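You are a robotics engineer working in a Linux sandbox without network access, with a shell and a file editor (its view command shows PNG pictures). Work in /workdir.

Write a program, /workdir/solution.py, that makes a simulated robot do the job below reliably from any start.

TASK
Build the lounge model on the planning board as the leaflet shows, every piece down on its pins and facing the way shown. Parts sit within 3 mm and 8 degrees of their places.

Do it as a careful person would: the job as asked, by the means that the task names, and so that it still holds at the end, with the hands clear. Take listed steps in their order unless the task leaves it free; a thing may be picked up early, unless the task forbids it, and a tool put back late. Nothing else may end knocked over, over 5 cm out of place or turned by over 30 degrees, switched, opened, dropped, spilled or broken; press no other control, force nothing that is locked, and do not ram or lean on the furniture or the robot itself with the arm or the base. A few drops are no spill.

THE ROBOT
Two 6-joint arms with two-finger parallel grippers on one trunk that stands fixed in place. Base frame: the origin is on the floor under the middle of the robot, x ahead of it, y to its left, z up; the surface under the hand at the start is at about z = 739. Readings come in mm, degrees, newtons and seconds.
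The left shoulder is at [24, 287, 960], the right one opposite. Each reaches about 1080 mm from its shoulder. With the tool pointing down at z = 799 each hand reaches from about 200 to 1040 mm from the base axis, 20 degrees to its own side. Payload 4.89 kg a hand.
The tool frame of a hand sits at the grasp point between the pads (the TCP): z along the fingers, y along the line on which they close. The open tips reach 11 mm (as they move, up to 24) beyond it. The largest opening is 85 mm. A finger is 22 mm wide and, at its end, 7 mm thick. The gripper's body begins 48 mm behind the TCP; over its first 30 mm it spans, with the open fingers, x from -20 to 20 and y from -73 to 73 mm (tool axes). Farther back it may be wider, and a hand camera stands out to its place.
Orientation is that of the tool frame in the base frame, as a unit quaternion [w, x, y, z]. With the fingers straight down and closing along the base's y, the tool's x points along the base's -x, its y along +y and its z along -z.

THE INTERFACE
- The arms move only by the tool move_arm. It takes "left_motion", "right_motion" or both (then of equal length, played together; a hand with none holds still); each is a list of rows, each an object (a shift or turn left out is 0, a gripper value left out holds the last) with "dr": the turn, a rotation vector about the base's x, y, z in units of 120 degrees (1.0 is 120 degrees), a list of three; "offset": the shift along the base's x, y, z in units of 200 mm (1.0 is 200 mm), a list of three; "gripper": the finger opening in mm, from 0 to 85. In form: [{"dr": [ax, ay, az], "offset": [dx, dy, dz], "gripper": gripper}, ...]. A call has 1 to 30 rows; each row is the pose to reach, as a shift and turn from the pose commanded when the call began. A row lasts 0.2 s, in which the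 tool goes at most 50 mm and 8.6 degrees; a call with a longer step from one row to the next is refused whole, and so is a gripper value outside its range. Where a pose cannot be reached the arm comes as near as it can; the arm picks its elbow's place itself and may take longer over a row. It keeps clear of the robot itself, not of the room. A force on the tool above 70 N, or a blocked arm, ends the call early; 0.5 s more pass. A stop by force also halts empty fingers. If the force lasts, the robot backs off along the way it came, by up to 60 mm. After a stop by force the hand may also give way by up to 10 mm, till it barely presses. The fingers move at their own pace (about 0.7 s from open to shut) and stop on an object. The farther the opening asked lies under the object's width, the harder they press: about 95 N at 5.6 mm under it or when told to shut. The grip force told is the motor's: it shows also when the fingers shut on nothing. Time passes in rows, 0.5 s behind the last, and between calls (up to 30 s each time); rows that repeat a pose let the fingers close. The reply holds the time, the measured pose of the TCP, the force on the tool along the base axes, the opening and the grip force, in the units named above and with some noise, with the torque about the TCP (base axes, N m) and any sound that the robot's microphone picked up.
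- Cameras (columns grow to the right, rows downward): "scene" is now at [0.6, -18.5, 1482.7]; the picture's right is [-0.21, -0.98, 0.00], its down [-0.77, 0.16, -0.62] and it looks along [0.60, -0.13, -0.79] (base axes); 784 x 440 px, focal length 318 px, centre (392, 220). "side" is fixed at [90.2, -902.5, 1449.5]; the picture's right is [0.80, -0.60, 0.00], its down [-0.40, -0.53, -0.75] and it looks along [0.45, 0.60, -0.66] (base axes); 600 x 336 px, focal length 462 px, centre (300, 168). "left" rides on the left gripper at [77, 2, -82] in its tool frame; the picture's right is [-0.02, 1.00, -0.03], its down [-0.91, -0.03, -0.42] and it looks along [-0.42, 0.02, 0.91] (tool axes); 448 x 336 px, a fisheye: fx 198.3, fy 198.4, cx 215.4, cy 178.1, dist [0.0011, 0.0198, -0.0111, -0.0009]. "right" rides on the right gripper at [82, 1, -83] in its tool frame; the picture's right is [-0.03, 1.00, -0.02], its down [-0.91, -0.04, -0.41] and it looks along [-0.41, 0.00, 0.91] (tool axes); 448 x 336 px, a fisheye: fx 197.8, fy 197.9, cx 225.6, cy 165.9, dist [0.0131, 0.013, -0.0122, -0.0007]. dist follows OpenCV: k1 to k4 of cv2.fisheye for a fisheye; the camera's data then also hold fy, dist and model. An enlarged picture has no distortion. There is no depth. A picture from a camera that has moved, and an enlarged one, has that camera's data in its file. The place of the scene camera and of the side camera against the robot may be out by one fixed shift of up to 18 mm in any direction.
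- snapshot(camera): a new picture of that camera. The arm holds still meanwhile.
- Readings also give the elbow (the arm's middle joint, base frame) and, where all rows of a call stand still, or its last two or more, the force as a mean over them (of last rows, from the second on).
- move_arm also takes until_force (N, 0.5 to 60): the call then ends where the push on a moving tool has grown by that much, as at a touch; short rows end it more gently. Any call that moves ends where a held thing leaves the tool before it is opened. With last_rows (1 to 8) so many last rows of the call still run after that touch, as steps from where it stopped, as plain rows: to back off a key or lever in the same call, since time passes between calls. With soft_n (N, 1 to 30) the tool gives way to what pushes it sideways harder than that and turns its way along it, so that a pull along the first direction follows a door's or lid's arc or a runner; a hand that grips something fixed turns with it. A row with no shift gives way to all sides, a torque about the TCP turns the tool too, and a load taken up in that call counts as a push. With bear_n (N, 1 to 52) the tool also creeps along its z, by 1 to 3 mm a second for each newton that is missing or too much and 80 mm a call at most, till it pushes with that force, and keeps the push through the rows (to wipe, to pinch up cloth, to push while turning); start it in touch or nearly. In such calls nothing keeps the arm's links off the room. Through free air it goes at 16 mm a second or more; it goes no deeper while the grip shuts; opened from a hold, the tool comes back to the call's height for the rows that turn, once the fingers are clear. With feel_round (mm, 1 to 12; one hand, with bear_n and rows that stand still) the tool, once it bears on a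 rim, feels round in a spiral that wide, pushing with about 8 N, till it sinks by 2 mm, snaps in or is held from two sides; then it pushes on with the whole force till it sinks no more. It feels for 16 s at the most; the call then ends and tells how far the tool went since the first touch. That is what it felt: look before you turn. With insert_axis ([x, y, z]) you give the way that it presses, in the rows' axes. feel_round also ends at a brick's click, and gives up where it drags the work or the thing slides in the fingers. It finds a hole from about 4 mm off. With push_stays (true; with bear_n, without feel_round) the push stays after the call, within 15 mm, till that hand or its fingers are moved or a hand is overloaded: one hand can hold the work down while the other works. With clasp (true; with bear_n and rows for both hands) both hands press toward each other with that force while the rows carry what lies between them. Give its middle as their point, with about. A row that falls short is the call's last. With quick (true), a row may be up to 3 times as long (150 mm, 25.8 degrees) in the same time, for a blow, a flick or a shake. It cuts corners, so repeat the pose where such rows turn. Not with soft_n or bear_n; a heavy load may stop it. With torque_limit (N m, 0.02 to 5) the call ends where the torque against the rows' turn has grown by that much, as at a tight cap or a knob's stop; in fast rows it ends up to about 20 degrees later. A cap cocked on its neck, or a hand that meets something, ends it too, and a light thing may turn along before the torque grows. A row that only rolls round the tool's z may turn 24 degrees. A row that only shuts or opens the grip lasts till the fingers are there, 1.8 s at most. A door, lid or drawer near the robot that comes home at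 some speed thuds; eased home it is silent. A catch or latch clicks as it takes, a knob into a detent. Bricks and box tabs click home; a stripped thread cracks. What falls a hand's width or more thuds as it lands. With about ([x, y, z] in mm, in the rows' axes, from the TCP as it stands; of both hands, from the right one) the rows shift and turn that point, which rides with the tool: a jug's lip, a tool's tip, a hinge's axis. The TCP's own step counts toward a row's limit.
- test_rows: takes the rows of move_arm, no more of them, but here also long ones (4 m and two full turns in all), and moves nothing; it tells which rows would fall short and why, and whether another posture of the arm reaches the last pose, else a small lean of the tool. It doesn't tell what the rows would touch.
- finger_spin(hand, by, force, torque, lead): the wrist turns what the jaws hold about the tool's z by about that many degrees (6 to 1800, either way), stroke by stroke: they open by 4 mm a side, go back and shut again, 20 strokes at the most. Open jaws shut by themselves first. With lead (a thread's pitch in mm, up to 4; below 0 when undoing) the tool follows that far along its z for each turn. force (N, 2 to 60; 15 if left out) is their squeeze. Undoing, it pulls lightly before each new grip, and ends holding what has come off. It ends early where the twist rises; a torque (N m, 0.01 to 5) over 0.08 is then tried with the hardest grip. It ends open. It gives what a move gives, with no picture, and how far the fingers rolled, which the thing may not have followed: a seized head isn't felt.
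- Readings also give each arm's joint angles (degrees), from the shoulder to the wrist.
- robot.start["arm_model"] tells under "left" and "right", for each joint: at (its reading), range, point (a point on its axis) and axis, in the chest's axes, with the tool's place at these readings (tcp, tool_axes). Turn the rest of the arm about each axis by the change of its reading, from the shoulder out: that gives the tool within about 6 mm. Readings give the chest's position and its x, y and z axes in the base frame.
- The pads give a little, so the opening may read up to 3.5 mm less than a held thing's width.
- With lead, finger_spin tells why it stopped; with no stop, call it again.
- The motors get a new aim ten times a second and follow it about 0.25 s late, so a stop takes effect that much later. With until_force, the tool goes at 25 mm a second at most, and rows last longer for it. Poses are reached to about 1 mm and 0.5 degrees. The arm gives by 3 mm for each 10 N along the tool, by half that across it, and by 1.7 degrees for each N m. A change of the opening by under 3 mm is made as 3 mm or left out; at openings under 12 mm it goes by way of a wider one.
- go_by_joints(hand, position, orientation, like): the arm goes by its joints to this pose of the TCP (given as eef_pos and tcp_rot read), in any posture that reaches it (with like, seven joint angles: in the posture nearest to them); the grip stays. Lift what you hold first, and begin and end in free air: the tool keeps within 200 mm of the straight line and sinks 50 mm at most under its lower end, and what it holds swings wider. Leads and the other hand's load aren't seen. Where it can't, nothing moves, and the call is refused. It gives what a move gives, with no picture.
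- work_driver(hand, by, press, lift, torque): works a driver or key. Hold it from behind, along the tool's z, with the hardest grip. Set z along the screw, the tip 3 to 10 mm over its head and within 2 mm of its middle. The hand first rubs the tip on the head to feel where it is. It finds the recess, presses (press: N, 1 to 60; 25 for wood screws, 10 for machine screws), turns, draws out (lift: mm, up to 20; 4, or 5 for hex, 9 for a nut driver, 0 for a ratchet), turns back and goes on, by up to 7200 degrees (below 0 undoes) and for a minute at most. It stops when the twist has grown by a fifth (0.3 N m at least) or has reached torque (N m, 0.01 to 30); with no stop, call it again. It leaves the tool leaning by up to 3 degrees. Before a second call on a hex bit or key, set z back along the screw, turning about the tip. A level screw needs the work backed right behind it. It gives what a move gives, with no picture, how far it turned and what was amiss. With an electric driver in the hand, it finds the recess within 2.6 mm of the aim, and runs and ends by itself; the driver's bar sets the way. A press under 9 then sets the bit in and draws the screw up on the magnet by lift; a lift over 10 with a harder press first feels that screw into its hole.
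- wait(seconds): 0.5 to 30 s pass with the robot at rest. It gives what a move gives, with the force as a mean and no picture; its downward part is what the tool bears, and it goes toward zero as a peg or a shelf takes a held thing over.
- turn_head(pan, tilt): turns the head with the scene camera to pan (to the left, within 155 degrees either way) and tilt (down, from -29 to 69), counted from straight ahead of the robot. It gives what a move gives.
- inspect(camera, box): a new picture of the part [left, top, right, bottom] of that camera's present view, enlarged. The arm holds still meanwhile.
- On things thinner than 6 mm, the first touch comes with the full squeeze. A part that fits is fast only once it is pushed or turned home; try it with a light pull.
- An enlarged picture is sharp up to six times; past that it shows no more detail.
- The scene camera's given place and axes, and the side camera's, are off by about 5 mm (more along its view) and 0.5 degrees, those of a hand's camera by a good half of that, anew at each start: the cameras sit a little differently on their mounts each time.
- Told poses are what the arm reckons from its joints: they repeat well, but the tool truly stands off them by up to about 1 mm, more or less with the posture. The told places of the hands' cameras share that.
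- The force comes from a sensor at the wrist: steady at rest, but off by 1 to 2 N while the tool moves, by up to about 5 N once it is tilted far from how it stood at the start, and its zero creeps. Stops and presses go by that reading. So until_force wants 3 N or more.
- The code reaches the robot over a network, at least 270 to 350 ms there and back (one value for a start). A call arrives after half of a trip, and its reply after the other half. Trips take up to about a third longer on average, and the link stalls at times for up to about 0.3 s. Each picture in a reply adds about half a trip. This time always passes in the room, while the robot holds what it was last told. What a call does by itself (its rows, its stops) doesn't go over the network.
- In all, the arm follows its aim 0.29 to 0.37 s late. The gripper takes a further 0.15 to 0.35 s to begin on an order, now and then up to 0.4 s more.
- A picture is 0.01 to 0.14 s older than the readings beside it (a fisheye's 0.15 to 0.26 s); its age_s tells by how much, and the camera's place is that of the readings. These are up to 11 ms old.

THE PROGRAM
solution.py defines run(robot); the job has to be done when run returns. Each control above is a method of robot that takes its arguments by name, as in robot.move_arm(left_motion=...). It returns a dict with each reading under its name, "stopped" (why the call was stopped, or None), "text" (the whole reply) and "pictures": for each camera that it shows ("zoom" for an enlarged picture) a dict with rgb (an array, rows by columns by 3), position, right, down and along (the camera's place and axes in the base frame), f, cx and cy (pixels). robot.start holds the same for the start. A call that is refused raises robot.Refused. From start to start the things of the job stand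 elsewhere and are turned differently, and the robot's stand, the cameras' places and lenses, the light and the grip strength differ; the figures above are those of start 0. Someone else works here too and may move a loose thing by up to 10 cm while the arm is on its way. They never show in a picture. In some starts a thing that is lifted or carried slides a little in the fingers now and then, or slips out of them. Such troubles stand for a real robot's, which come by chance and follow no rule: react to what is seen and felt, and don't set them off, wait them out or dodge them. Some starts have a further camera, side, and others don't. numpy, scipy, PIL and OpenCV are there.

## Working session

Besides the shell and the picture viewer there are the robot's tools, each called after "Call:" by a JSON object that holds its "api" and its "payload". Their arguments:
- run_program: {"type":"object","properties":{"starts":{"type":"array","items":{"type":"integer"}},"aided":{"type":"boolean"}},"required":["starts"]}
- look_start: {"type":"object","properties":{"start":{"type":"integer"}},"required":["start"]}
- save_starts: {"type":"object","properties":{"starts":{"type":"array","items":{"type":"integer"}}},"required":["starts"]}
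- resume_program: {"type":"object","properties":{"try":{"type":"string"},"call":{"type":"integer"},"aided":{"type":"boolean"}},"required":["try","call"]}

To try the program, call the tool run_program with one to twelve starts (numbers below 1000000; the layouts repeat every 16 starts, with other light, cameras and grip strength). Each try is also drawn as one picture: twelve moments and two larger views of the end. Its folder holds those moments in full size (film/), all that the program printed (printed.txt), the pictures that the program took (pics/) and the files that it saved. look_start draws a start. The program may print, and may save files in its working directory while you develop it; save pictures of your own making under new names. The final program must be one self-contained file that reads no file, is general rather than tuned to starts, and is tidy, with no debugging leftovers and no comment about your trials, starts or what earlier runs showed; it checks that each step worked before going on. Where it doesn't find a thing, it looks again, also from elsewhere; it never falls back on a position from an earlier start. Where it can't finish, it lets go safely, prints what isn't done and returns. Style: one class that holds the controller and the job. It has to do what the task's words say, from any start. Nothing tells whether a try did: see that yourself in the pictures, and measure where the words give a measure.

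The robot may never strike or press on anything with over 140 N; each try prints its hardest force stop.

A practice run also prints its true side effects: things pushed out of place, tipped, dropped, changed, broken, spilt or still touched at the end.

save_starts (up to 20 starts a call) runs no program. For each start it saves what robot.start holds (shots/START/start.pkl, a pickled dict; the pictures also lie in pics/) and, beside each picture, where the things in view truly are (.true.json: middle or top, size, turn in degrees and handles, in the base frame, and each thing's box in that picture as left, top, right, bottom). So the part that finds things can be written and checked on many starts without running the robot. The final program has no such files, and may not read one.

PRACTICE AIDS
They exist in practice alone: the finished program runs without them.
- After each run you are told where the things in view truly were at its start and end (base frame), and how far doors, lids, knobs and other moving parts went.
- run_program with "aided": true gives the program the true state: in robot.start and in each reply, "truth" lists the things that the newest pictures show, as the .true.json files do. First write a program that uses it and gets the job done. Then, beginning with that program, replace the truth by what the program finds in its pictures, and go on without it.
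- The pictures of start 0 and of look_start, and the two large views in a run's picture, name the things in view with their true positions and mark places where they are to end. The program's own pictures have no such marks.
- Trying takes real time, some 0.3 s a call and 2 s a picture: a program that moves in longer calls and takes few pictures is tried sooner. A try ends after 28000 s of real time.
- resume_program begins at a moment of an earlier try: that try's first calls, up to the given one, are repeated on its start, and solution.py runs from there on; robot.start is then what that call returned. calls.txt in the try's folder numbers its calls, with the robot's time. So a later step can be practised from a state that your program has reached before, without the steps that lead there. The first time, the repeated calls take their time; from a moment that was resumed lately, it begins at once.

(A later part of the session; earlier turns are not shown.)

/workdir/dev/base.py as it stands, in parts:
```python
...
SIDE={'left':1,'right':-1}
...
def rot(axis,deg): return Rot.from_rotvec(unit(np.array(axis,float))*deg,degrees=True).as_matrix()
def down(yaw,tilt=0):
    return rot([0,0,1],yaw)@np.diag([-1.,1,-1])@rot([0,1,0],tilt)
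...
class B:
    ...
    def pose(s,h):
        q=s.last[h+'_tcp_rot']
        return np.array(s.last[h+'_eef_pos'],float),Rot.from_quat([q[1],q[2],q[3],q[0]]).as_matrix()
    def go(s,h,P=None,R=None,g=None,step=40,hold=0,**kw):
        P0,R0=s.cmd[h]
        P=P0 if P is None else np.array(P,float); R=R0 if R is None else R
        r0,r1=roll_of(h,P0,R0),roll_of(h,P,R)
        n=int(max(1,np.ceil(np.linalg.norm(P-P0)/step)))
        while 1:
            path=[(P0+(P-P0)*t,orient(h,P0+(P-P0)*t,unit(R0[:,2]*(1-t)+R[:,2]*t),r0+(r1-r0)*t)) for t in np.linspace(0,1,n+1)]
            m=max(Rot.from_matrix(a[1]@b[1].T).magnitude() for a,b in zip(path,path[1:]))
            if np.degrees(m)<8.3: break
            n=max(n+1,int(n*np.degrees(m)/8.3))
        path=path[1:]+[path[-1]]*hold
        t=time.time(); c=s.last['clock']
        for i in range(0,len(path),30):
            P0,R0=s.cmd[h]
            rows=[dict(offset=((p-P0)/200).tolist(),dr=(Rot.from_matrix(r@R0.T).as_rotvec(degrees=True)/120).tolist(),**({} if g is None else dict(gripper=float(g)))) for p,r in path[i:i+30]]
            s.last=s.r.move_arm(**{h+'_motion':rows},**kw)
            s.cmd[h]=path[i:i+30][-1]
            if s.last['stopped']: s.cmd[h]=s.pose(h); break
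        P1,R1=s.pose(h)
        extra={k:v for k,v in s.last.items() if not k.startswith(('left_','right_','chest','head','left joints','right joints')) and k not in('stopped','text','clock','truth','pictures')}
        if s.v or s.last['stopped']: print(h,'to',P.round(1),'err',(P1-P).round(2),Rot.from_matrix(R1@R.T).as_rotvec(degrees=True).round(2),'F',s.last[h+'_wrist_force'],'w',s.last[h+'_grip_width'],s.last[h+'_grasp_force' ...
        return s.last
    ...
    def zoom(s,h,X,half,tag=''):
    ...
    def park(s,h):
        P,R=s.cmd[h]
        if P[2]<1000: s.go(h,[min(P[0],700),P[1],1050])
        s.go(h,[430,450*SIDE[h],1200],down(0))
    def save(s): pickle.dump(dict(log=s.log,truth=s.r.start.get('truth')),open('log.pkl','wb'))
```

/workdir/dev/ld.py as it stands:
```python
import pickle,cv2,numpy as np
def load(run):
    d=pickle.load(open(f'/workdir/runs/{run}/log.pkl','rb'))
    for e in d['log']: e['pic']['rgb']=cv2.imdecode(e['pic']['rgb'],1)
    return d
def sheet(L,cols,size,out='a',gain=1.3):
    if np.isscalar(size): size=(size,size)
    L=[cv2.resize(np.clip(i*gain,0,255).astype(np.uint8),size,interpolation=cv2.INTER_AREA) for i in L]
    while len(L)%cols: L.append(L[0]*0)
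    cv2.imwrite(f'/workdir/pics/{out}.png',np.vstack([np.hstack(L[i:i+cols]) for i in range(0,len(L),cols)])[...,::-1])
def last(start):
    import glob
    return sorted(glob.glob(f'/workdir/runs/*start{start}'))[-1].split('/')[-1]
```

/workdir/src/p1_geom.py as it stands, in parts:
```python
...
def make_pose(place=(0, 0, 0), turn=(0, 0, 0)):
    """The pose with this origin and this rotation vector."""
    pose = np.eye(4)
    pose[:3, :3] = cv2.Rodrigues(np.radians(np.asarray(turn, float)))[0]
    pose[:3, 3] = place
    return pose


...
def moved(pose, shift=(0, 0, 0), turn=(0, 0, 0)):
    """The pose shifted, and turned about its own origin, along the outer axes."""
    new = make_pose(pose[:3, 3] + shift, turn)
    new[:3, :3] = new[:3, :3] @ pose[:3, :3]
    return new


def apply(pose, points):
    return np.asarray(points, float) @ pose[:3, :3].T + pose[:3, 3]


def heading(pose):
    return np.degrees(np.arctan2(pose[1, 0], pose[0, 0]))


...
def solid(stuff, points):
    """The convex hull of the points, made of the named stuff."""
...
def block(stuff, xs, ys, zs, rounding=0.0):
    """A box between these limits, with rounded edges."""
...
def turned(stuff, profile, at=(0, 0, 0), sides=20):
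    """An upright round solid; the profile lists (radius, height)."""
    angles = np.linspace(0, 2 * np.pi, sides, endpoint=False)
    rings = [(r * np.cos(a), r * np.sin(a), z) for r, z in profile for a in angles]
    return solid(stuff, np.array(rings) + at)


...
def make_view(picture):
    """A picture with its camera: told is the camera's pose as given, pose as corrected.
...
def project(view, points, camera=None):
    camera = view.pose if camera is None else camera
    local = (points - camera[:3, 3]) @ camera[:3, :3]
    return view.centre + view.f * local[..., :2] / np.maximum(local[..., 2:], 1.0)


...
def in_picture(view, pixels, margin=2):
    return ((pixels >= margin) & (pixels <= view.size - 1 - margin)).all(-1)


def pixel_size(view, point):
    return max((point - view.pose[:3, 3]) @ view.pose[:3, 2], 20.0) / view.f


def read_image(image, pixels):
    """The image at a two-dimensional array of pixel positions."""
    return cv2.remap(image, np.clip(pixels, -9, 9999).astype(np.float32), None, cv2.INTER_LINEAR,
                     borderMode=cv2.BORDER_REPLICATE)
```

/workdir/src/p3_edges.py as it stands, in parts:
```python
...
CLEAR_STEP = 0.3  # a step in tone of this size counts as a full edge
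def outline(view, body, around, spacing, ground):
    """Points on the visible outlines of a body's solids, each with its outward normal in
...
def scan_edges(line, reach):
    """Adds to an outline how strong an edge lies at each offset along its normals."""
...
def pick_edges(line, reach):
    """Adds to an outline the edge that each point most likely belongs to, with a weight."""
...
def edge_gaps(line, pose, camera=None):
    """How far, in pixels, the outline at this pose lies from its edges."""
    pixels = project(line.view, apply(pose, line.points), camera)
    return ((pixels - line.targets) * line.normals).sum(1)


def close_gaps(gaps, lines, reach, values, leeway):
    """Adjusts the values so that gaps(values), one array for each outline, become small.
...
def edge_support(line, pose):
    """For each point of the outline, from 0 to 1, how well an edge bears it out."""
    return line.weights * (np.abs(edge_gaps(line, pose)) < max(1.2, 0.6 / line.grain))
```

View /workdir/pics/a.png

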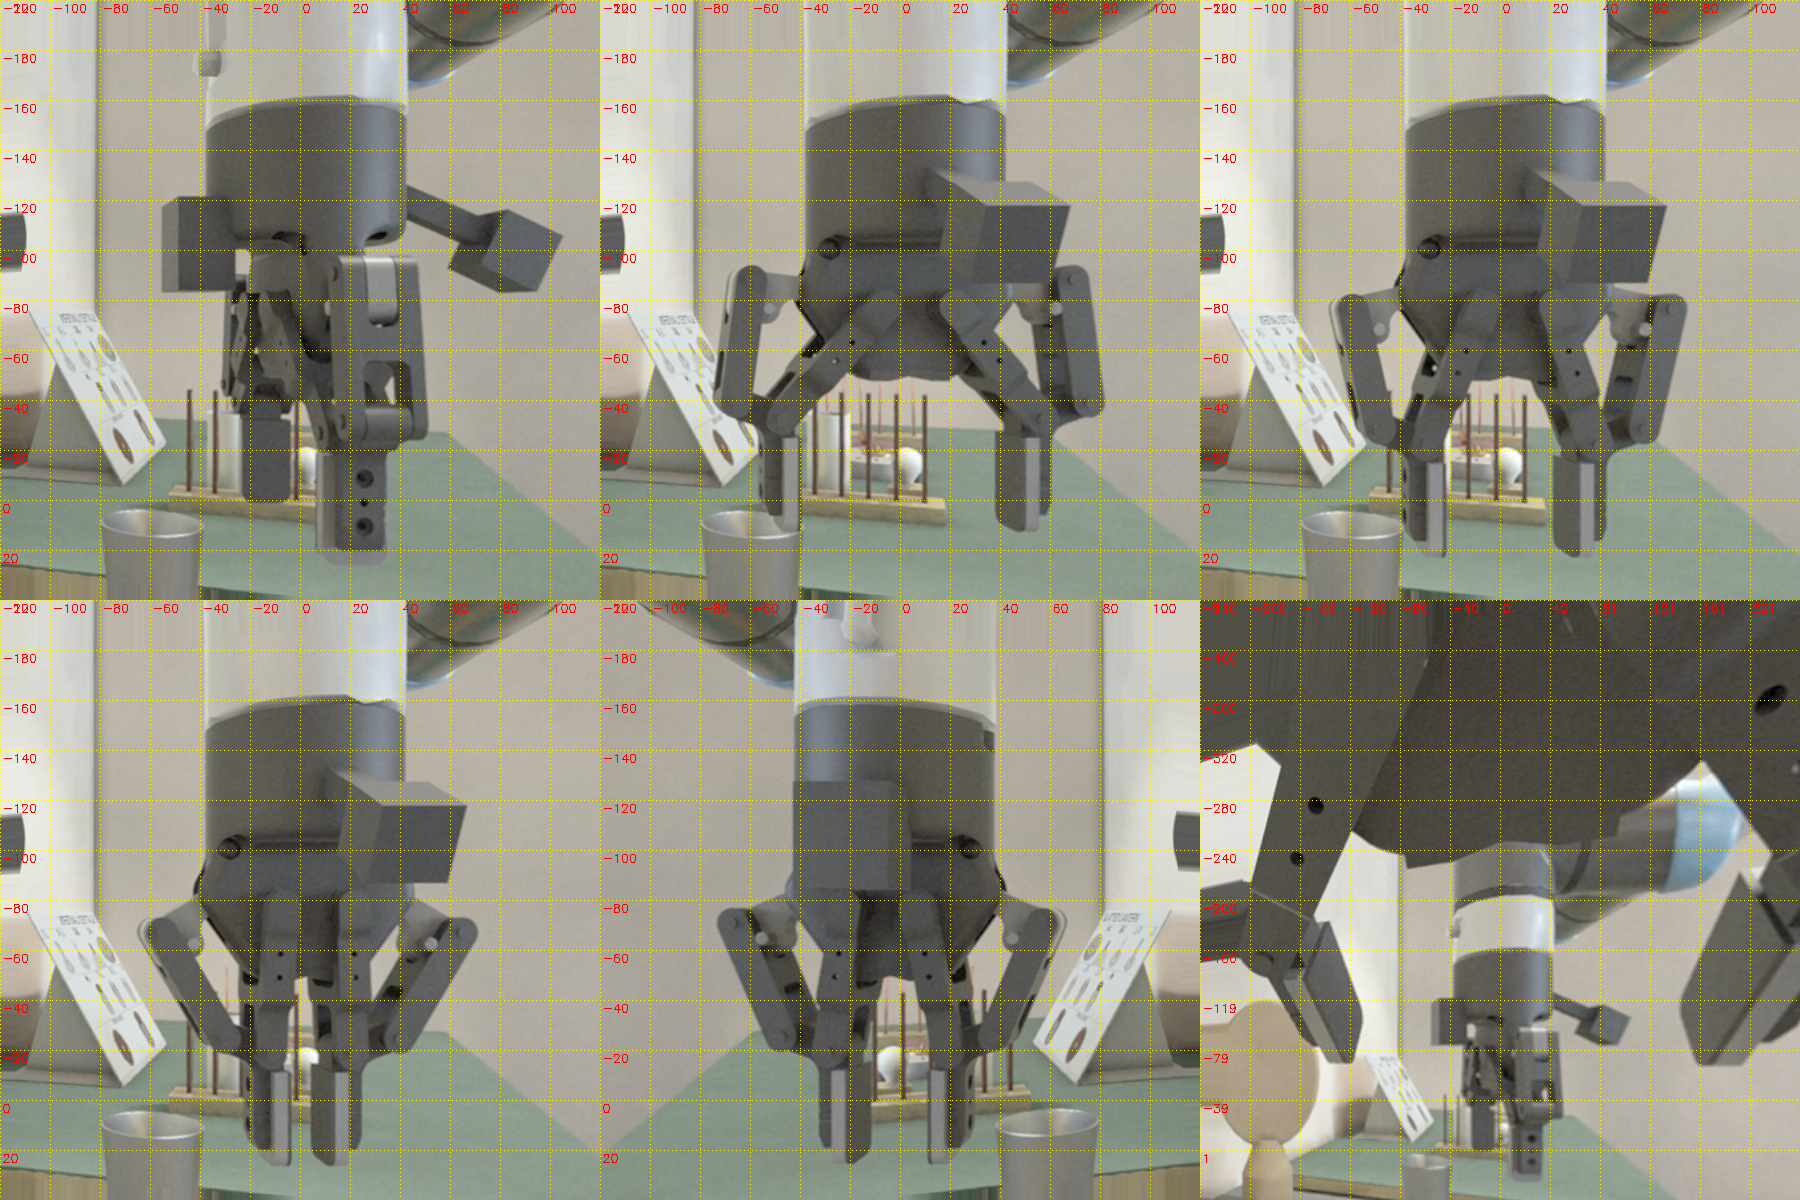

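```bash
cd /workdir; cat dev/base.py > solution.py; cat >> solution.py <<'E'
def tip(w): return 11+np.sqrt(57.5**2-(w/2-5.6)**2)-44
def run(robot):
    b=B(robot); b.v=False
    for h in SIDE: b.park(h)
    def W(x,y,z): return np.array([564.8,-111.26,759])+rot([0,0,1],173.31)@np.array([x,y,z])*.9895
    def pick(h,x,y,yaw,w,gap):
        R=down(yaw); z=739.2+gap+tip(w)
        b.go(h,[x,y,880],R,g=w+12); b.go(h,[x,y,z],step=15); r=b.go(h,g=max(w-6,0),hold=2); b.go(h,[x,y,900])
        return gap+tip(w)
    def put(h,n,at,yaw,dz,w,offs,F=8):
        R=down(173.31+yaw); P=W(*at)+[0,0,dz]
        b.go(h,[*P[:2],900],R)
        for o in offs:
            Q=P+R@np.array([*o,0]); r0=b.go(h,Q+[0,0,16],step=8); e=Q+[0,0,16]-b.pose(h)[0]; 
            r0=b.go(h,Q+e+[0,0,16],hold=1); e1=Q+[0,0,16]-b.pose(h)[0]; F0=np.array(r0[h+'_wrist_force'])
            r=b.go(h,Q+e-[0,0,4],step=2,until_force=F)
            print(n,o,'e',e.round(1),e1.round(1),'at',(R.T@(b.pose(h)[0]-P)).round(1),'F',(R.T@(r[h+'_wrist_force']-F0)).round(1),[k for k in r if 'sound' in k or 'hear' in k])
        b.go(h,g=w+10,hold=2); b.go(h,[*P[:2],900]); b.zoom(h,W(*at),45,n)
    dz=pick('left',697.7,117,140.8-180,49.5,8)
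    put('left','cseat',(-125,80,0),-180,dz,49.5,[(0,0),(1,0),(1.5,0),(2,0),(2.5,0),(3.5,0),(-1.5,0),(-2.5,0),(0,1.5),(0,2.5),(0,-1.5),(0,-2.5),(0,0)])
    dz=pick('left',483.5,132.1,134.1-180,49.5,8)
    put('left','seat',(-73.5,80,0),-180,dz,49.5,[(0,0)])
    dz=pick('left',579.9,143.8,-144.5+180,41.5,4)
    put('left','frame',(-35,-8,0),-180,dz,41.5,[(0,0)])
    dz=pick('left',395,348.2,30.4,51.5,2)
    put('left','top',(-35,-8,23),-180,dz,51.5,[(0,0),(1.5,0),(0,0)])
    b.park('left')
    dz=pick('right',578.2,-321,91.8,15,8)
    put('right','back',(-73.5,97.5,25),-180,dz,15,[(0,0),(1.5,0),(0,1.5),(0,0)])
    dz=pick('right',611.7,-419.3,1.2,16,27)
    put('right','arm',(12.5,80,0),-90,dz,16,[(0,0),(1.5,0),(0,1.5),(0,0)])
    dz=pick('right',570.9,-533.3,0,6,35)
    put('right','lamp',(-126,-102,0),-180,dz,6,[(0,0),(1.5,0),(0,1.5),(0,0)])
    dz=pick('right',671.1,-516.1,0,27,3)
    put('right','shade',(-126,-102,66),-180,dz,27,[(0,0)])
    b.save()
E
sed -i "s/if s.v or s.last\['stopped'\]: print/if s.v or (s.last['stopped'] and not (kw and s.__dict__.setdefault('n',[]).append(1) is None and len(s.n)>2)): print/" solution.py
```

```text
(no output)
```

Call:
{"api": "run_program", "payload": {"starts": [0], "aided": true}}

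```text
start 0: the program ran to its end; ended at 321 s after 161 calls; force stops 0; side effects: none; picture: runs/008_start0/film.png
truly, at the start (base frame, mm): planning board middle [565.0, -111.0, 756.0], turned 173.0 degrees; model seat middle [483.0, 132.0, 755.0], turned 134.0 degrees; model backrest middle [736.0, -537.0, 752.0], turned 123.0 degrees; model seat middle [573.0, 326.0, 755.0], turned 131.0 degrees; model corner backrest middle [664.0, -600.0, 752.0], turned 149.0 degrees; model backrest middle [578.0, -321.0, 752.0], turned 92.0 degrees; model seat middle [916.0, 184.0, 755.0], turned 75.0 degrees; model backrest middle [546.0, -386.0, 752.0], turned 133.0 degrees; model table top middle [395.0, 348.0, 744.0], turned 30.0 degrees; model seat middle [698.0, 267.0, 755.0], turned -93.0 degrees; model backrest middle [868.0, -401.0, 752.0], turned 33.0 degrees; model corner seat middle [697.0, 117.0, 755.0], turned 141.0 degrees; model lamp stand middle [571.0, -534.0, 778.0], turned -76.0 degrees; model armrest middle [765.0, -605.0, 758.0], turned -2.0 degrees; model armrest middle [612.0, -420.0, 758.0], turned 1.0 degrees; model table frame middle [579.0, 144.0, 754.0], turned -145.0 degrees
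truly, at the end (base frame, mm): planning board middle [564.0, -109.0, 756.0], turned 173.0 degrees; model seat middle [627.0, -197.0, 774.0], turned 175.0 degrees; model backrest middle [736.0, -537.0, 752.0], turned 123.0 degrees; model seat middle [573.0, 326.0, 755.0], turned 131.0 degrees; model corner backrest middle [664.0, -600.0, 752.0], turned 149.0 degrees; model backrest middle [626.0, -214.0, 796.0], turned -6.0 degrees; model seat middle [916.0, 184.0, 755.0], turned 75.0 degrees; model backrest middle [546.0, -386.0, 752.0], turned 133.0 degrees; model table top middle [601.0, -105.0, 771.0], turned -6.0 degrees; model seat middle [698.0, 267.0, 755.0], turned -93.0 degrees; model backrest middle [868.0, -401.0, 752.0], turned 33.0 degrees; model corner seat middle [680.0, -203.0, 781.0], turned 173.0 degrees; model lamp stand middle [699.0, -25.0, 798.0], turned -84.0 degrees; model armrest middle [765.0, -605.0, 758.0], turned -2.0 degrees; model armrest middle [542.0, -187.0, 778.0], turned 83.0 degrees; model table frame middle [590.0, 87.0, 754.0], turned -147.0 degrees
0.9 -0.1] F [-0.2  0.8 -6.5] []
cseat (2.5, 0) e [ 0.8 -0.3  0.9] [-0.4 -0.3 -0.6] at [ 1.8  0.1 -0.2] F [-2.3 -0.5 -6. ] []
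cseat (3.5, 0) e [ 0.6 -0.4  0.2] [-0.3 -0.5  0.3] at [ 2.5 -0.3 -0.3] F [-0.1  0.2 -1.9] []
cseat (-1.5, 0) e [ 0.9 -1.   0.4] [ 0.2  0.6 -0.7] at [-2.  -0.8 -7.1] F [ 0.5  0.  -1.9] []
cseat (-2.5, 0) e [ 0.7 -0.4  0.5] [-0.5 -0.2  0. ] at [-3.1 -0.  -7.1] F [ 0.6  0.3 -1.6] []
cseat (0, 1.5) e [-0.  -0.3  0.1] [ 0.2 -0.2  0. ] at [ 1.2  0.7 -5.9] F [ 0.5 -0.1 -0.8] []
cseat (0, 2.5) e [-1.4 -0.3 -0.3] [-0.1 -0.5  0. ] at [-0.1  3.  -7. ] F [-0.5  0.4 -1.6] []
cseat (0, -1.5) e [ 0.3 -0.3  0.5] [ 0.2 -0.2 -0.5] at [-0.3 -2.5 -7.1] F [ 0.2 -0.5 -1.9] []
cseat (0, -2.5) e [0.2 0.  0.2] [0.2 0.  0. ] at [-0.2 -2.4 -7.2] F [-0.   0.8 -2.2] []
cseat (0, 0) e [ 0.4 -0.4  0. ] [-0.3 -0.2  0.4] at [-0.5 -0.3 -7. ] F [-0.3  0.  -1.4] []
seat (0, 0) e [0.4 0.1 0. ] [ 0.5  0.  -0.1] at [ 0.2  0.4 -6.8] F [-0.4 -0.3 -0.3] []
frame (0, 0) e [-0.1  0.2  0.6] [-0.1  0.3 -0.8] at [-0.4 -0.4  3.2] F [-0.  -0.1 -1.2] []
top (0, 0) e [0.  0.5 0. ] [ 0.  -0.9 -0.3] at [0.  0.9 4.2] F [ 0.3  0.4 -0.4] []
top (1.5, 0) e [-0.2  0.3  0.3] [ 0.5  0.  -0.3] at [ 1.9 -0.2  4. ] F [ 0.2 -0.7 -0.5] []
top (0, 0) e [-0.1  0.4  0.3] [-0.2 -0.7 -0.7] at [-0.1  0.5  3.5] F [ 0.5 -0.5 -0.3] []
back (0, 0) e [-0.3 -0.2  0.1] [-0.2 -0.2 -0.1] at [ 0.4 -1.1 -5.9] F [-0.4 -0.7 -1. ] []
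back (1.5, 0) e [ 0.  -0.5  0.2] [ 0.  -0.5 -0.2] at [ 1.6  0.4 -0.1] F [ 0.   1.1 -0.3] []
back (0, 1.5) e [-0.5  0.3 -0.1] [ 0.7  0.  -0.3] at [ 0.8  0.9 -4.7] F [ 0.1 -1.  -1.2] []
back (0, 0) e [-0.4 -0.9 -0.1] [-0.5  0.2 -0.1] at [ 0.6  0.2 -4.3] F [ 0.6 -0.5 -1.6] []
arm (0, 0) e [-1.2  0.4 -0.2] [-0.2  0.1 -0.5] at [ -0.7   0.8 -10.9] F [-0.8 -0.2 -0.3] []
arm (1.5, 0) e [-0.2  1.2 -0.6] [-0.7 -0.2  0.8] at [  1.   -0.1 -11.7] F [-0.1  0.3 -1.1] []
arm (0, 1.5) e [ 0.4 -0.2  0.1] [-0.6 -0.1  0.3] at [  0.2   0.7 -11.9] F [ 0.5 -1.6 -1.3] []
arm (0, 0) e [ 0.9  0.2 -0.1] [-0.   0.3  0.1] at [ -0.5   0.2 -11.8] F [ 0.1 -0.  -0.7] []
lamp (0, 0) e [-1.1  1.1 -0.3] [-0.1 -0.2 -0.2] at [ -0.3   0.4 -13.6] F [-0.2  0.  -0.9] []
lamp (1.5, 0) e [ 1.  -0.8  0.6] [-0.4  0.6 -0.8] at [ 1.6 -0.7  0.2] F [ 0.4 -0.5 -7.1] []
lamp (0, 1.5) e [ 0.4 -0.5 -0.2] [ 0.5 -0.4  0. ] at [  1.1   1.2 -11.9] F [ 1.1 -0.3  0.5] []
lamp (0, 0) e [-1.2  0.4  0. ] [ 0.1 -0.4  0. ] at [0.6 0.5 0.4] F [-0.1  0.4 -0.4] []
shade (0, 0) e [-0.2  0.1 -0. ] [-0.3 -0.  -0. ] at [-0.1  0.6 -0.2] F [ 0.9 -0.6 -1.8] []
```

```bash
cd /workdir; head -c 2600 $(ls -d runs/*start0 | tail -1)/printed.txt; cd dev; python3 -c "
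from ld import *
d=load(last(0)); print(last(0))
sheet([e['pic']['rgb'] for e in d['log']],8,235,gain=1.4)
"
```

```text
left to [ 678.9 -204.1  784.7] err [-0.05 -0.62  3.87] [-0.11  0.01  0.04] F [-0.9, -0.9, 1.5] w 49.5 71.2 stopped in row 10 (left hand): the force on the tool changed by as much as was asked; the commanded pose now lies on the row's line, as far along as the tool got {'stopped in row 10 (left hand)': "the force on the tool changed by as much as was asked; the commanded pose now lies on the row's line, as far along as the tool got"} j7 30 30 dt 3.2 real 2.4
cseat (0, 0) e [0.5 0.2 0.5] [-0.7  0.3 -0.7] at [-0.5 -0.4 -0.4] F [-0.3 -0.7 -1.1] []
left to [ 677.5 -204.9  785. ] err [0.54 0.35 3.57] [-0.  0.  0.] F [0.3, -0.2, 2.0] w 49.5 71.3 stopped in row 10 (left hand): the force on the tool changed by as much as was asked; the commanded pose now lies on the row's line, as far along as the tool got {'stopped in row 10 (left hand)': "the force on the tool changed by as much as was asked; the commanded pose now lies on the row's line, as far along as the tool got"} j7 30 30 dt 3.2 real 2.2
cseat (1, 0) e [ 0.  -0.8  0.8] [ 0.3  0.3 -0.7] at [ 0.4 -0.4 -0.4] F [-0.3 -0.1 -2.6] []
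cseat (1.5, 0) e [ 0.9 -0.   0.3] [-0.2  0.3  0.4] at [ 0.8 -0.7 -0.3] F [ 0.7  0.6 -1.7] []
cseat (2, 0) e [ 1.  -1.   0.9] [-0.3  0.3 -0.7] at [ 0.8 -0.9 -0.1] F [-0.2  0.8 -6.5] []
cseat (2.5, 0) e [ 0.8 -0.3  0.9] [-0.4 -0.3 -0.6] at [ 1.8  0.1 -0.2] F [-2.3 -0.5 -6. ] []
cseat (3.5, 0) e [ 0.6 -0.4  0.2] [-0.3 -0.5  0.3] at [ 2.5 -0.3 -0.3] F [-0.1  0.2 -1.9] []
cseat (-1.5, 0) e [ 0.9 -1.   0.4] [ 0.2  0.6 -0.7] at [-2.  -0.8 -7.1] F [ 0.5  0.  -1.9] []
cseat (-2.5, 0) e [ 0.7 -0.4  0.5] [-0.5 -0.2  0. ] at [-3.1 -0.  -7.1] F [ 0.6  0.3 -1.6] []
cseat (0, 1.5) e [-0.  -0.3  0.1] [ 0.2 -0.2  0. ] at [ 1.2  0.7 -5.9] F [ 0.5 -0.1 -0.8] []
cseat (0, 2.5) e [-1.4 -0.3 -0.3] [-0.1 -0.5  0. ] at [-0.1  3.  -7. ] F [-0.5  0.4 -1.6] []
cseat (0, -1.5) e [ 0.3 -0.3  0.5] [ 0.2 -0.2 -0.5] at [-0.3 -2.5 -7.1] F [ 0.2 -0.5 -1.9] []
cseat (0, -2.5) e [0.2 0.  0.2] [0.2 0.  0. ] at [-0.2 -2.4 -7.2] F [-0.   0.8 -2.2] []
cseat (0, 0) e [ 0.4 -0.4  0. ] [-0.3 -0.2  0.4] at [-0.5 -0.3 -7. ] F [-0.3  0.  -1.4] []
seat (0, 0) e [0.4 0.1 0. ] [ 0.5  0.  -0.1] at [ 0.2  0.4 -6.8] F [-0.4 -0.3 -0.3] []
frame (0, 0) e [-0.1  0.2  0.6] [-0.1  0.3 -0.8] at [-0.4 -0.4  3.2] F [-0.  -0.1 -1.2] []
top (0, 0) e [0.  0.5 0. ] [ 0.  -0.9 -0.3] at [0.  0.9 4.2] F [ 0.3  0.4 -0.4] []
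top (1.5, 0) e [-0.2  0.3  0.3] [ 0.5  0.  -0.3] at [ 1.9 -0.2  4. ] F [ 0.2 -0.7 -0.5] []
top (0, 0) e [-0.1  0.4  0.3] [-0.2 -0.7 -0.7] at [-0.1  0.5  3.5] F [ 0.5 -0.5 -0.3] []
back (0, 0) e [-0.3 -0.2  0.1] [-0.2 -0.2 -0.1] a008_start0
```

View /workdir/pics/a.png

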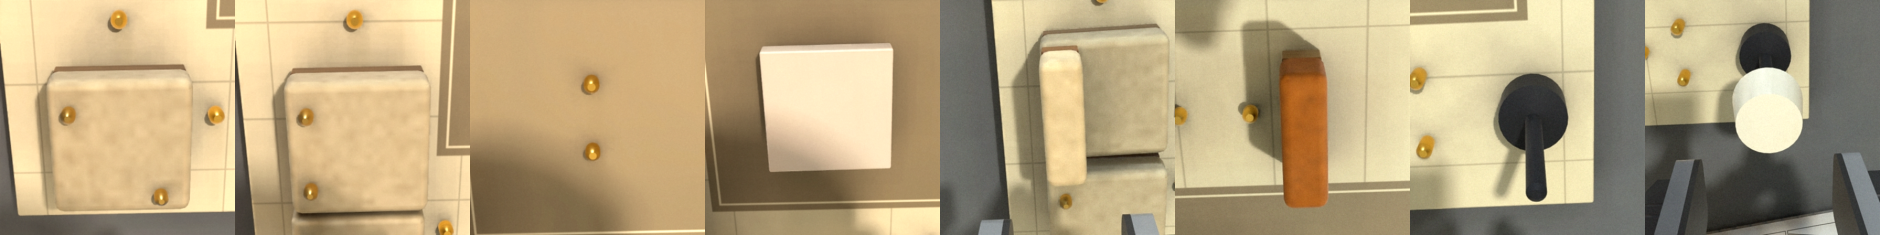

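```bash
cd /workdir
cat > src/p2_kit.py <<'E'
# --------------------------------------------------------------------------- the kit

# Sizes are those of the drawing; the kit's true scale is measured on the board.
# The board's origin is the middle of its top, with x to the right and y to the back as the
# leaflet's plan shows it. A piece's origin is the middle of its foot, and it faces -y.
BOARD = ((-170, 170), (-125, 125))
RUG = ((-91.5, 75.1), (-100, 47.3))
BOARD_THICKNESS = 20
PIN_HEIGHT = 7

# The leaflet's steps: piece, place, turn, and the number of the step that it stands on.
PLAN = [
    ("corner seat", (-125, 80, 0), 0, None),
    ("seat", (-73.5, 80, 0), 0, None),
    ("seat", (-22, 80, 0), 0, None),
    ("seat", (-125, 28.5, 0), 90, None),
    ("seat", (-125, -23, 0), 90, None),
    ("armrest", (12.5, 80, 0), 90, None),
    ("armrest", (-125, -57.5, 0), 0, None),
    ("corner backrest", (-125, 80, 25), 0, 0),
    ("backrest", (-73.5, 97.5, 25), 0, 1),
    ("backrest", (-22, 97.5, 25), 0, 2),
    ("backrest", (-142.5, 28.5, 25), 90, 3),
    ("backrest", (-142.5, -23, 25), 90, 4),
    ("table frame", (-35, -8, 0), 0, None),
    ("table top", (-35, -8, 23), 0, 12),
    ("pouffe", (40, -72, 0), 0, None),
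    ("sideboard", (100, 92, 0), 0, None),
    ("armchair", (115, -25, 0), -90, None),
    ("lamp stand", (-126, -102, 0), 0, None),
    ("lamp shade", (-126, -102, 66), 0, 17),
]

# The tone of each stuff against the table's.
TONES = {
    "table": (0, 0, 0), "board": (0.7, 0.15, 0.4), "rug": (0.2, 0.3, 0.45),
    "fabric": (0.5, 0.25, 0.55), "cream": (0.55, 0.1, 0.3), "blue": (0.0, -0.5, -0.45),
    "plinth": (-0.6, 0.7, 0.55), "wood": (-0.3, 0.8, 0.55), "rust": (-0.2, 1.1, 0.8),
    "black": (-0.8, 0, -0.1), "brass": (0, 0.7, 1.6),
}


def pin(x, y, z, height=PIN_HEIGHT):
    return turned("brass", [(2.45, 0), (2.45, height - 3), (0.8, height - 0.5)], (x, y, z), 10)


def slab(stuff, half_x, half_y, bottom, top, rounding=0.0):
    return block(stuff, (-half_x, half_x), (-half_y, half_y), (bottom, top), rounding)


def drawings():
    """For each kind of piece: its solids; how many turns about its axis leave it looking the
    same (0 if it is round); the x of its holes and how deep its pins go; and its holds, each
    the middle and the half sizes of a box and the axes along which the fingers may close on it."""
    def kind(solids, alike, holds, holes=(-14, 14), depth=PIN_HEIGHT):
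        return Record(solids=solids, alike=alike, holds=holds, holes=holes, depth=depth)

    seat = [slab("plinth", 24, 24, 0, 8), slab("fabric", 25, 25, 8, 25, 3.5)]
    seat_holds = [((0, 0, 15), (25, 25, 10), "xy")]
    return {
        "corner seat": kind(seat + [pin(-17.5, -14, 25), pin(14, 17.5, 25)], 1, seat_holds),
        "seat": kind(seat + [pin(-14, 17.5, 25), pin(14, 17.5, 25)], 1, seat_holds),
        "armrest": kind([slab("rust", 24, 7, 0, 13), slab("rust", 25, 8, 13, 38, 3.5)], 2,
                        [((0, 0, 25), (25, 8, 13), "xy"), ((0, 0, 32), (25, 8, 6), "y")], depth=12),
        "corner backrest": kind([block("plinth", (-24, 23.5), (11, 24), (0, 7)),
                                 block("plinth", (-24, -11), (-23.5, 24), (0, 7)),
                                 block("fabric", (-25, 24.5), (10, 25), (7, 25), 3.5),
                                 block("fabric", (-25, -10), (-24.5, 25), (7, 25), 3.5)], 1,
                                [((6, 17.5, 15), (16, 7.5, 10), "y"), ((-17.5, -6, 15), (7.5, 16, 10), "x")]),
        "backrest": kind([slab("plinth", 23.5, 6.5, 0, 7), slab("fabric", 24.5, 7.5, 7, 25, 3.5)], 2,
                         [((0, 0, 15), (24.5, 7.5, 10), "xy")]),
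        "table frame": kind([slab("wood", 21, 21, 0, 23), pin(-14, 0, 23), pin(14, 0, 23)], 2,
                            [((0, 0, 11.5), (21, 21, 11.5), "xy")]),
        "table top": kind([slab("cream", 26, 26, 0, 10, 0.8)], 4, [((0, 0, 5), (26, 26, 5), "xy")]),
        "pouffe": kind([turned("rust", [(14, 0), (16.6, 3), (16.6, 16.6), (13, 20.2)])], 0,
                       [((0, 0, 10), (16.6, 16.6, 10), "y")], holes=(0,)),
        "sideboard": kind([slab("plinth", 52, 10.5, 0, 9), slab("wood", 55.9, 13, 9, 44),
                           block("cream", (-53, 53), (-14.1, -12), (11, 42.5))], 1,
                          [((0, 0, 28), (56, 13, 16), "y")], holes=(-35, 35)),
        "armchair": kind([slab("plinth", 22, 22, 0, 8),
                          block("blue", (-25, 25), (12, 24), (8, 52), 3.5),
                          block("blue", (-25, -16), (-23, 24), (8, 37), 3.5),
                          block("blue", (16, 25), (-23, 24), (8, 37), 3.5),
                          block("blue", (-20, 20), (-24, 24), (8, 25), 3.5)], 1,
                         [((0, 0, 24), (25, 23, 14), "x"), ((0, 0, 17), (16, 24, 8), "y")]),
        "lamp stand": kind([turned("black", [(13, 0), (13, 16)]),
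                            turned("black", [(3, 16), (3, 76.5), (1.4, 78)])], 0,
                           [((0, 0, 38), (3, 3, 30), "y")], holes=(0,), depth=14),
        "lamp shade": kind([turned("cream", [(14, 0), (12, 20)])], 0,
                           [((0, 0, 10), (13.2, 13.2, 10), "y")], holes=(0,), depth=12),
    }


def resized(solids, scale):
    return [solid(part.stuff, part.points * scale) for part in solids]


def make_board(scale):
    """The board's solids: the plate, the rug printed on it and the pins."""
    kinds = drawings()
    pins = [pin(*apply(make_pose(place, turn * Z), x * X), kinds[name].depth)
            for name, place, turn, base in PLAN if base is None for x in kinds[name].holes]
    plate = [block("board", *BOARD, (-BOARD_THICKNESS, 0)), block("rug", *RUG, (0, 0.05))]
    return resized(plate + pins, scale)


def make_kit(scale):
    """The kinds of pieces at their true size."""
    kit = drawings()
    for name, kind in kit.items():
        kind.name, kind.depth = name, kind.depth * scale
        kind.solids = resized(kind.solids, scale)
        kind.points = np.concatenate([part.points for part in kind.solids])
        kind.middle = (kind.points.min(0) + kind.points.max(0)) / 2
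        kind.radius = np.linalg.norm(kind.points - kind.middle, axis=1).max()
        kind.holds = [(np.multiply(middle, scale), np.multiply(half, scale), axes)
                      for middle, half, axes in kind.holds]
    return kit


E
cat >> src/p3_edges.py <<'E'
ON_TABLE = (20, 20, 0, 0, 0, 20)  # leeway of a thing that can only slide and turn where it stands


def fit_pose(views, solids, pose, reaches, leeway=ON_TABLE, around=(), ground="table",
             spacing=2.0, axes=np.eye(3)):
    """Moves a body till its outline lies on the edges in the views, looking for them within each
    of the reaches in turn. Leeway tells how far it may shift along and turn about the axes."""
    free = np.flatnonzero(leeway)

    def posed(values):
        change = np.zeros(6)
        change[free] = values
        return moved(pose, axes @ change[:3], axes @ change[3:])

    values = np.zeros(len(free))
    for reach in reaches:
        lines = [pick_edges(outline(view, (solids, posed(values)), around, spacing, ground), reach)
                 for view in views]
        values = close_gaps(lambda v: [edge_gaps(line, posed(v)) for line in lines], lines, reach,
                            values, np.take(leeway, free))
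    support = np.concatenate([edge_support(line, posed(values)) for line in lines])
    return Record(pose=posed(values), support=support.sum() / max(len(support), 8),
                  seen=max(line.seen for line in lines), lines=lines)


def sweep_pose(view, solids, pose, reach, swing, around=(), ground="table", spacing=2.0):
    """The best match of a body's outline among all its level shifts and turns within these limits."""
    line = scan_edges(outline(view, (solids, pose), around, spacing, ground), 1.5 * reach)
    if not len(line.points):
        return pose
    line.targets = line.pixels
    rates = np.array([edge_gaps(line, moved(pose, *step)) for step in ((X,), (Y,), (0 * Z, Z))])
    shifts = np.linspace(-reach, reach, 21)
    trials = np.array(list(itertools.product(shifts, shifts, np.unique(np.linspace(-swing, swing, 9)))))
    columns = np.clip(np.rint(trials @ rates).astype(int) - line.offsets[0], 0, len(line.offsets) - 1)
    scores = np.tanh(line.strength / CLEAR_STEP)[np.arange(len(line.points)), columns].sum(1)
    x, y, turn = trials[scores.argmax()]
    return moved(pose, (x, y, 0), turn * Z)


E
cat > src/p4_board.py <<'E'
# ------------------------------------------------------- the board and the cameras


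def find_board(view, near, span, turns, scales):
    """Searches a view for the light plate with the darker rug, within span of a point at the
    level of its top. Returns the match (up to 1) and the board's pose with its apparent scale."""
    cell = 3.0
    border = int(BOARD[0][1] * max(scales) / cell) + 2
    inner = int(span / cell)
    axis = np.arange(-inner - border, inner + border + 1) * cell
    grid = np.stack(np.meshgrid(axis, axis, 0, indexing="ij"), -1)[:, :, 0]
    light = cv2.GaussianBlur(np.log(view.image.mean(2)), None, 0.5 * cell / pixel_size(view, near))

    def window(sums, i, j):
        return sums[border + i:border + i + 2 * inner + 1, border + j:border + j + 2 * inner + 1]

    best = (-1, None)
    for turn in turns:
        frame = make_pose(near, turn * Z)
        pixels = project(view, apply(frame, grid))
        flat = cv2.GaussianBlur(read_image(light, pixels), None, 0.8)
        rise_x, rise_y = (np.clip(slope / 0.06, -1, 1) * in_picture(view, pixels) for slope in np.gradient(flat))
        rise_x, rise_y = rise_x.cumsum(1), rise_y.cumsum(0)
        for scale in scales:
            total, length = 0, 0
            for limits, sign in ((BOARD, 1), (RUG, -1.5)):
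                (x0, x1), (y0, y1) = np.rint(np.multiply(limits, scale / cell)).astype(int)
                both = rise_x + rise_y
                total += sign * (window(both, x0, y1) + window(both, x1, y0)
                                 - window(both, x0, y0) - window(both, x1, y1))
                length += 2 * abs(sign) * (x1 - x0 + y1 - y0)
            i, j = np.unravel_index(total.argmax(), total.shape)
            if total[i, j] / length > best[0]:
                pose = frame @ make_pose(grid[border + i, border + j]) @ np.diag([scale] * 3 + [1])
                best = (total[i, j] / length, pose)
    return best


def scale_of(pose):
    return np.linalg.norm(pose[:3, 0])


def stretched(pose, values):
    """A pose that holds a scale, changed by a shift, a turn and a growth in percent."""
    return moved(pose, values[:3], values[3] * Z) @ np.diag([1 + values[4] / 100] * 3 + [1])


def trace_board(view, plate, guess):
    """The plate's outline on its edges in one view, and the pose and scale that put it there."""
    values = np.zeros(5)
    for reach in (9, 6, 3):
        line = pick_edges(outline(view, (plate, stretched(guess, values)), (), 5, "table"), reach)
        values = close_gaps(lambda v: [edge_gaps(line, stretched(guess, v))], [line], reach, values,
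                            (20, 20, 0.01, 5, 5))
    return line, stretched(guess, values)


def calibrate(lines, plate, guess):
    """From the plate's outlines in several views: the board's pose with its scale, how each
    camera truly sits on its mount, and how well each view agrees with that."""
    views = [line.view for line in lines]
    cameras = sorted({view.camera for view in views})
    leeway = [40, 40, 15, 10, 10]
    for camera in cameras:
        leeway += [12] * 3 + [0.5] * 3 if camera == "scene" else [3] * 3 + [0.3] * 3
    shared = len(leeway)
    leeway += [0.25] * 3 * len(views)  # an arm stands a little off its told pose

    def mounts(values):
        return {camera: make_pose(*change) for camera, change in zip(cameras, values[5:shared].reshape(-1, 2, 3))}

    def poses(values):
        mount = mounts(values)
        return [moved(view.told @ mount[view.camera], shift)
                for view, shift in zip(views, values[shared:].reshape(-1, 3))]

    def gaps(values):
        board = stretched(guess, values)
        return [edge_gaps(line, board, pose) for line, pose in zip(lines, poses(values))]

    values = np.zeros(len(leeway))
    for reach in (40, 10, 3):
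        values = close_gaps(gaps, lines, reach, values, leeway)
    for reach in (3, 1.5):
        for view, pose in zip(views, poses(values)):
            view.pose = pose
        lines = [pick_edges(outline(view, (plate, stretched(guess, values)), (), 5, "table"), reach)
                 for view in views]
        values = close_gaps(gaps, lines, reach, values, leeway)
    for view, pose in zip(views, poses(values)):
        view.pose = pose
    board = stretched(guess, values)
    return board, mounts(values), [edge_support(line, board).sum() / max(len(line.points), 30) for line in lines]


def stitch(views):
    """One view from enlarged pictures of a camera that stood still. Where none shows, it is black."""
    f = min(view.f for view in views)
    low = np.min([-view.centre * f / view.f for view in views], 0)
    high = np.max([(view.size - view.centre) * f / view.f for view in views], 0)
    size = (high - low).astype(int)
    grid = np.stack(np.meshgrid(*map(np.arange, size)), -1) + low
    total, weight = 0, 0
    for view in views:
        pixels = grid * view.f / f + view.centre
        share = np.clip(np.minimum(pixels, view.size - 1 - pixels).min(-1), 0, 40)[..., None].astype(np.float32)
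        total, weight = total + share * read_image(view.image, pixels), weight + share
    image = np.maximum(total / (weight + 1e-6), BLACK_LEVEL)
    return Record(**{**vars(views[0]), "image": image, "f": f, "centre": -low, "size": size})


E
cat > dev/lib.py <<'E'
import glob,time,sys
for _f in sorted(glob.glob('/workdir/src/p*.py')): exec(compile(open(_f).read(),_f,'exec'))
from ld import *
np.set_printoptions(suppress=True,linewidth=200,formatter={'float':'{:6.2f}'.format})
def rgb(v): return np.clip(v.image-BLACK_LEVEL,0,255).astype(np.uint8)
def draw(im,v,body,col=(0,255,0),r=10,sp=2):
    l=outline(v,body,[],sp,'table')
    for u in l.pixels: cv2.circle(im,(int(u[0]*16),int(u[1]*16)),r,col,-1,cv2.LINE_AA,4)
E
cd dev; cat > t3.py <<'E'
from lib import *
plate=make_board(1)[:2]
def fingers(e):
    w=e['read'][e['hand']+'_grip_width']/2; T=np.eye(4); T[:3,:3]=e['R']; T[:3,3]=e['P']
    return [([block('hand',(-17,17),sorted((s*(w-5),s*(w+20))),(-60,18)) for s in(1,-1)],T)]
for st in range(96,104):
    d=load(f'005_start{st}'); tb=d['truth'][0]; V=[]
    for e in d['log']:
        v=make_view(e['pic']); v.camera=e['hand']; v.tag=e['tag']; V.append(v)
        if e['hand']!='scene': v.screens=fingers(e)
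    t=time.time()
    m,g=find_board(V[0],np.array([680,0,760.]),450,np.arange(0,360,2.5),np.arange(.87,1.16,.025))
    l,g=trace_board(V[0],plate,g); t1=time.time()-t; L=[]; ms=[m]
    for v in V[1:]:
        if v.tag=='tile': continue
        m,p=find_board(v,g[:3,3],70,heading(g)+np.arange(-3,3.1,1.5),scale_of(g)*np.arange(.86,1.15,.015)); ms.append(m)
        L.append(trace_board(v,plate,p)[0])
    B,M,sup=calibrate(L,plate,g)
    print(st,tb['centre'][:2],tb['foot_top_z'][0],tb['yaw'],tb['size'][:2],'|',B[:2,3],'%.1f %.1f %.1f %.1f'%(B[2,3]-20*scale_of(B),heading(B),340*scale_of(B),250*scale_of(B)),'%.2f %.2f %.2f'%(ms[0],min(ms),min(sup)),'%.1f %.1f'%(t1,time.time()-t))
    T=[v for v in V if v.tag=='tile']
    for v in T: v.pose=v.told@M['scene']
    pickle.dump((stitch(T),B,d['truth']),open(f'/tmp/pan{st}.pkl','wb'))
cv2.imwrite('../pics/a.png',cv2.resize(rgb(stitch(T)),None,fx=.7,fy=.7,interpolation=cv2.INTER_AREA)[...,::-1])
E
python3 t3.py
```

```text
96 [565.0, -112.0] 739.0 173.0 [336.0, 247.0] | [564.73 -111.29] 736.4 173.3 335.6 246.7 1.00 0.49 0.91 3.5 4.0
97 [715.0, 121.0] 736.0 -89.0 [345.0, 254.0] | [715.81 120.11] 725.7 -89.0 354.8 260.9 0.99 0.58 0.58 3.1 3.6
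98 [710.0, 52.0] 731.0 -79.0 [328.0, 242.0] | [709.96  51.49] 730.7 -79.4 328.4 241.5 0.99 0.61 0.89 3.2 3.8
99 [509.0, -134.0] 735.0 -2.0 [319.0, 234.0] | [509.26 -133.54] 734.3 -2.3 317.5 233.4 1.00 0.62 0.87 3.2 3.7
100 [696.0, 39.0] 731.0 -164.0 [317.0, 233.0] | [695.68  38.50] 730.7 -164.7 315.8 232.2 1.00 0.51 0.54 3.2 3.7
101 [639.0, -145.0] 735.0 -91.0 [363.0, 267.0] | [640.38 -145.39] 736.3 -91.7 365.7 268.9 0.99 0.52 0.78 3.1 3.6
102 [625.0, -59.0] 748.0 -93.0 [368.0, 271.0] | [624.88 -59.43] 748.0 -92.5 369.7 271.9 1.00 0.53 0.73 3.3 3.8
103 [600.0, -57.0] 743.0 159.0 [352.0, 259.0] | [600.17 -56.77] 745.8 159.5 351.1 258.2 1.00 0.47 0.61 3.4 3.9
```

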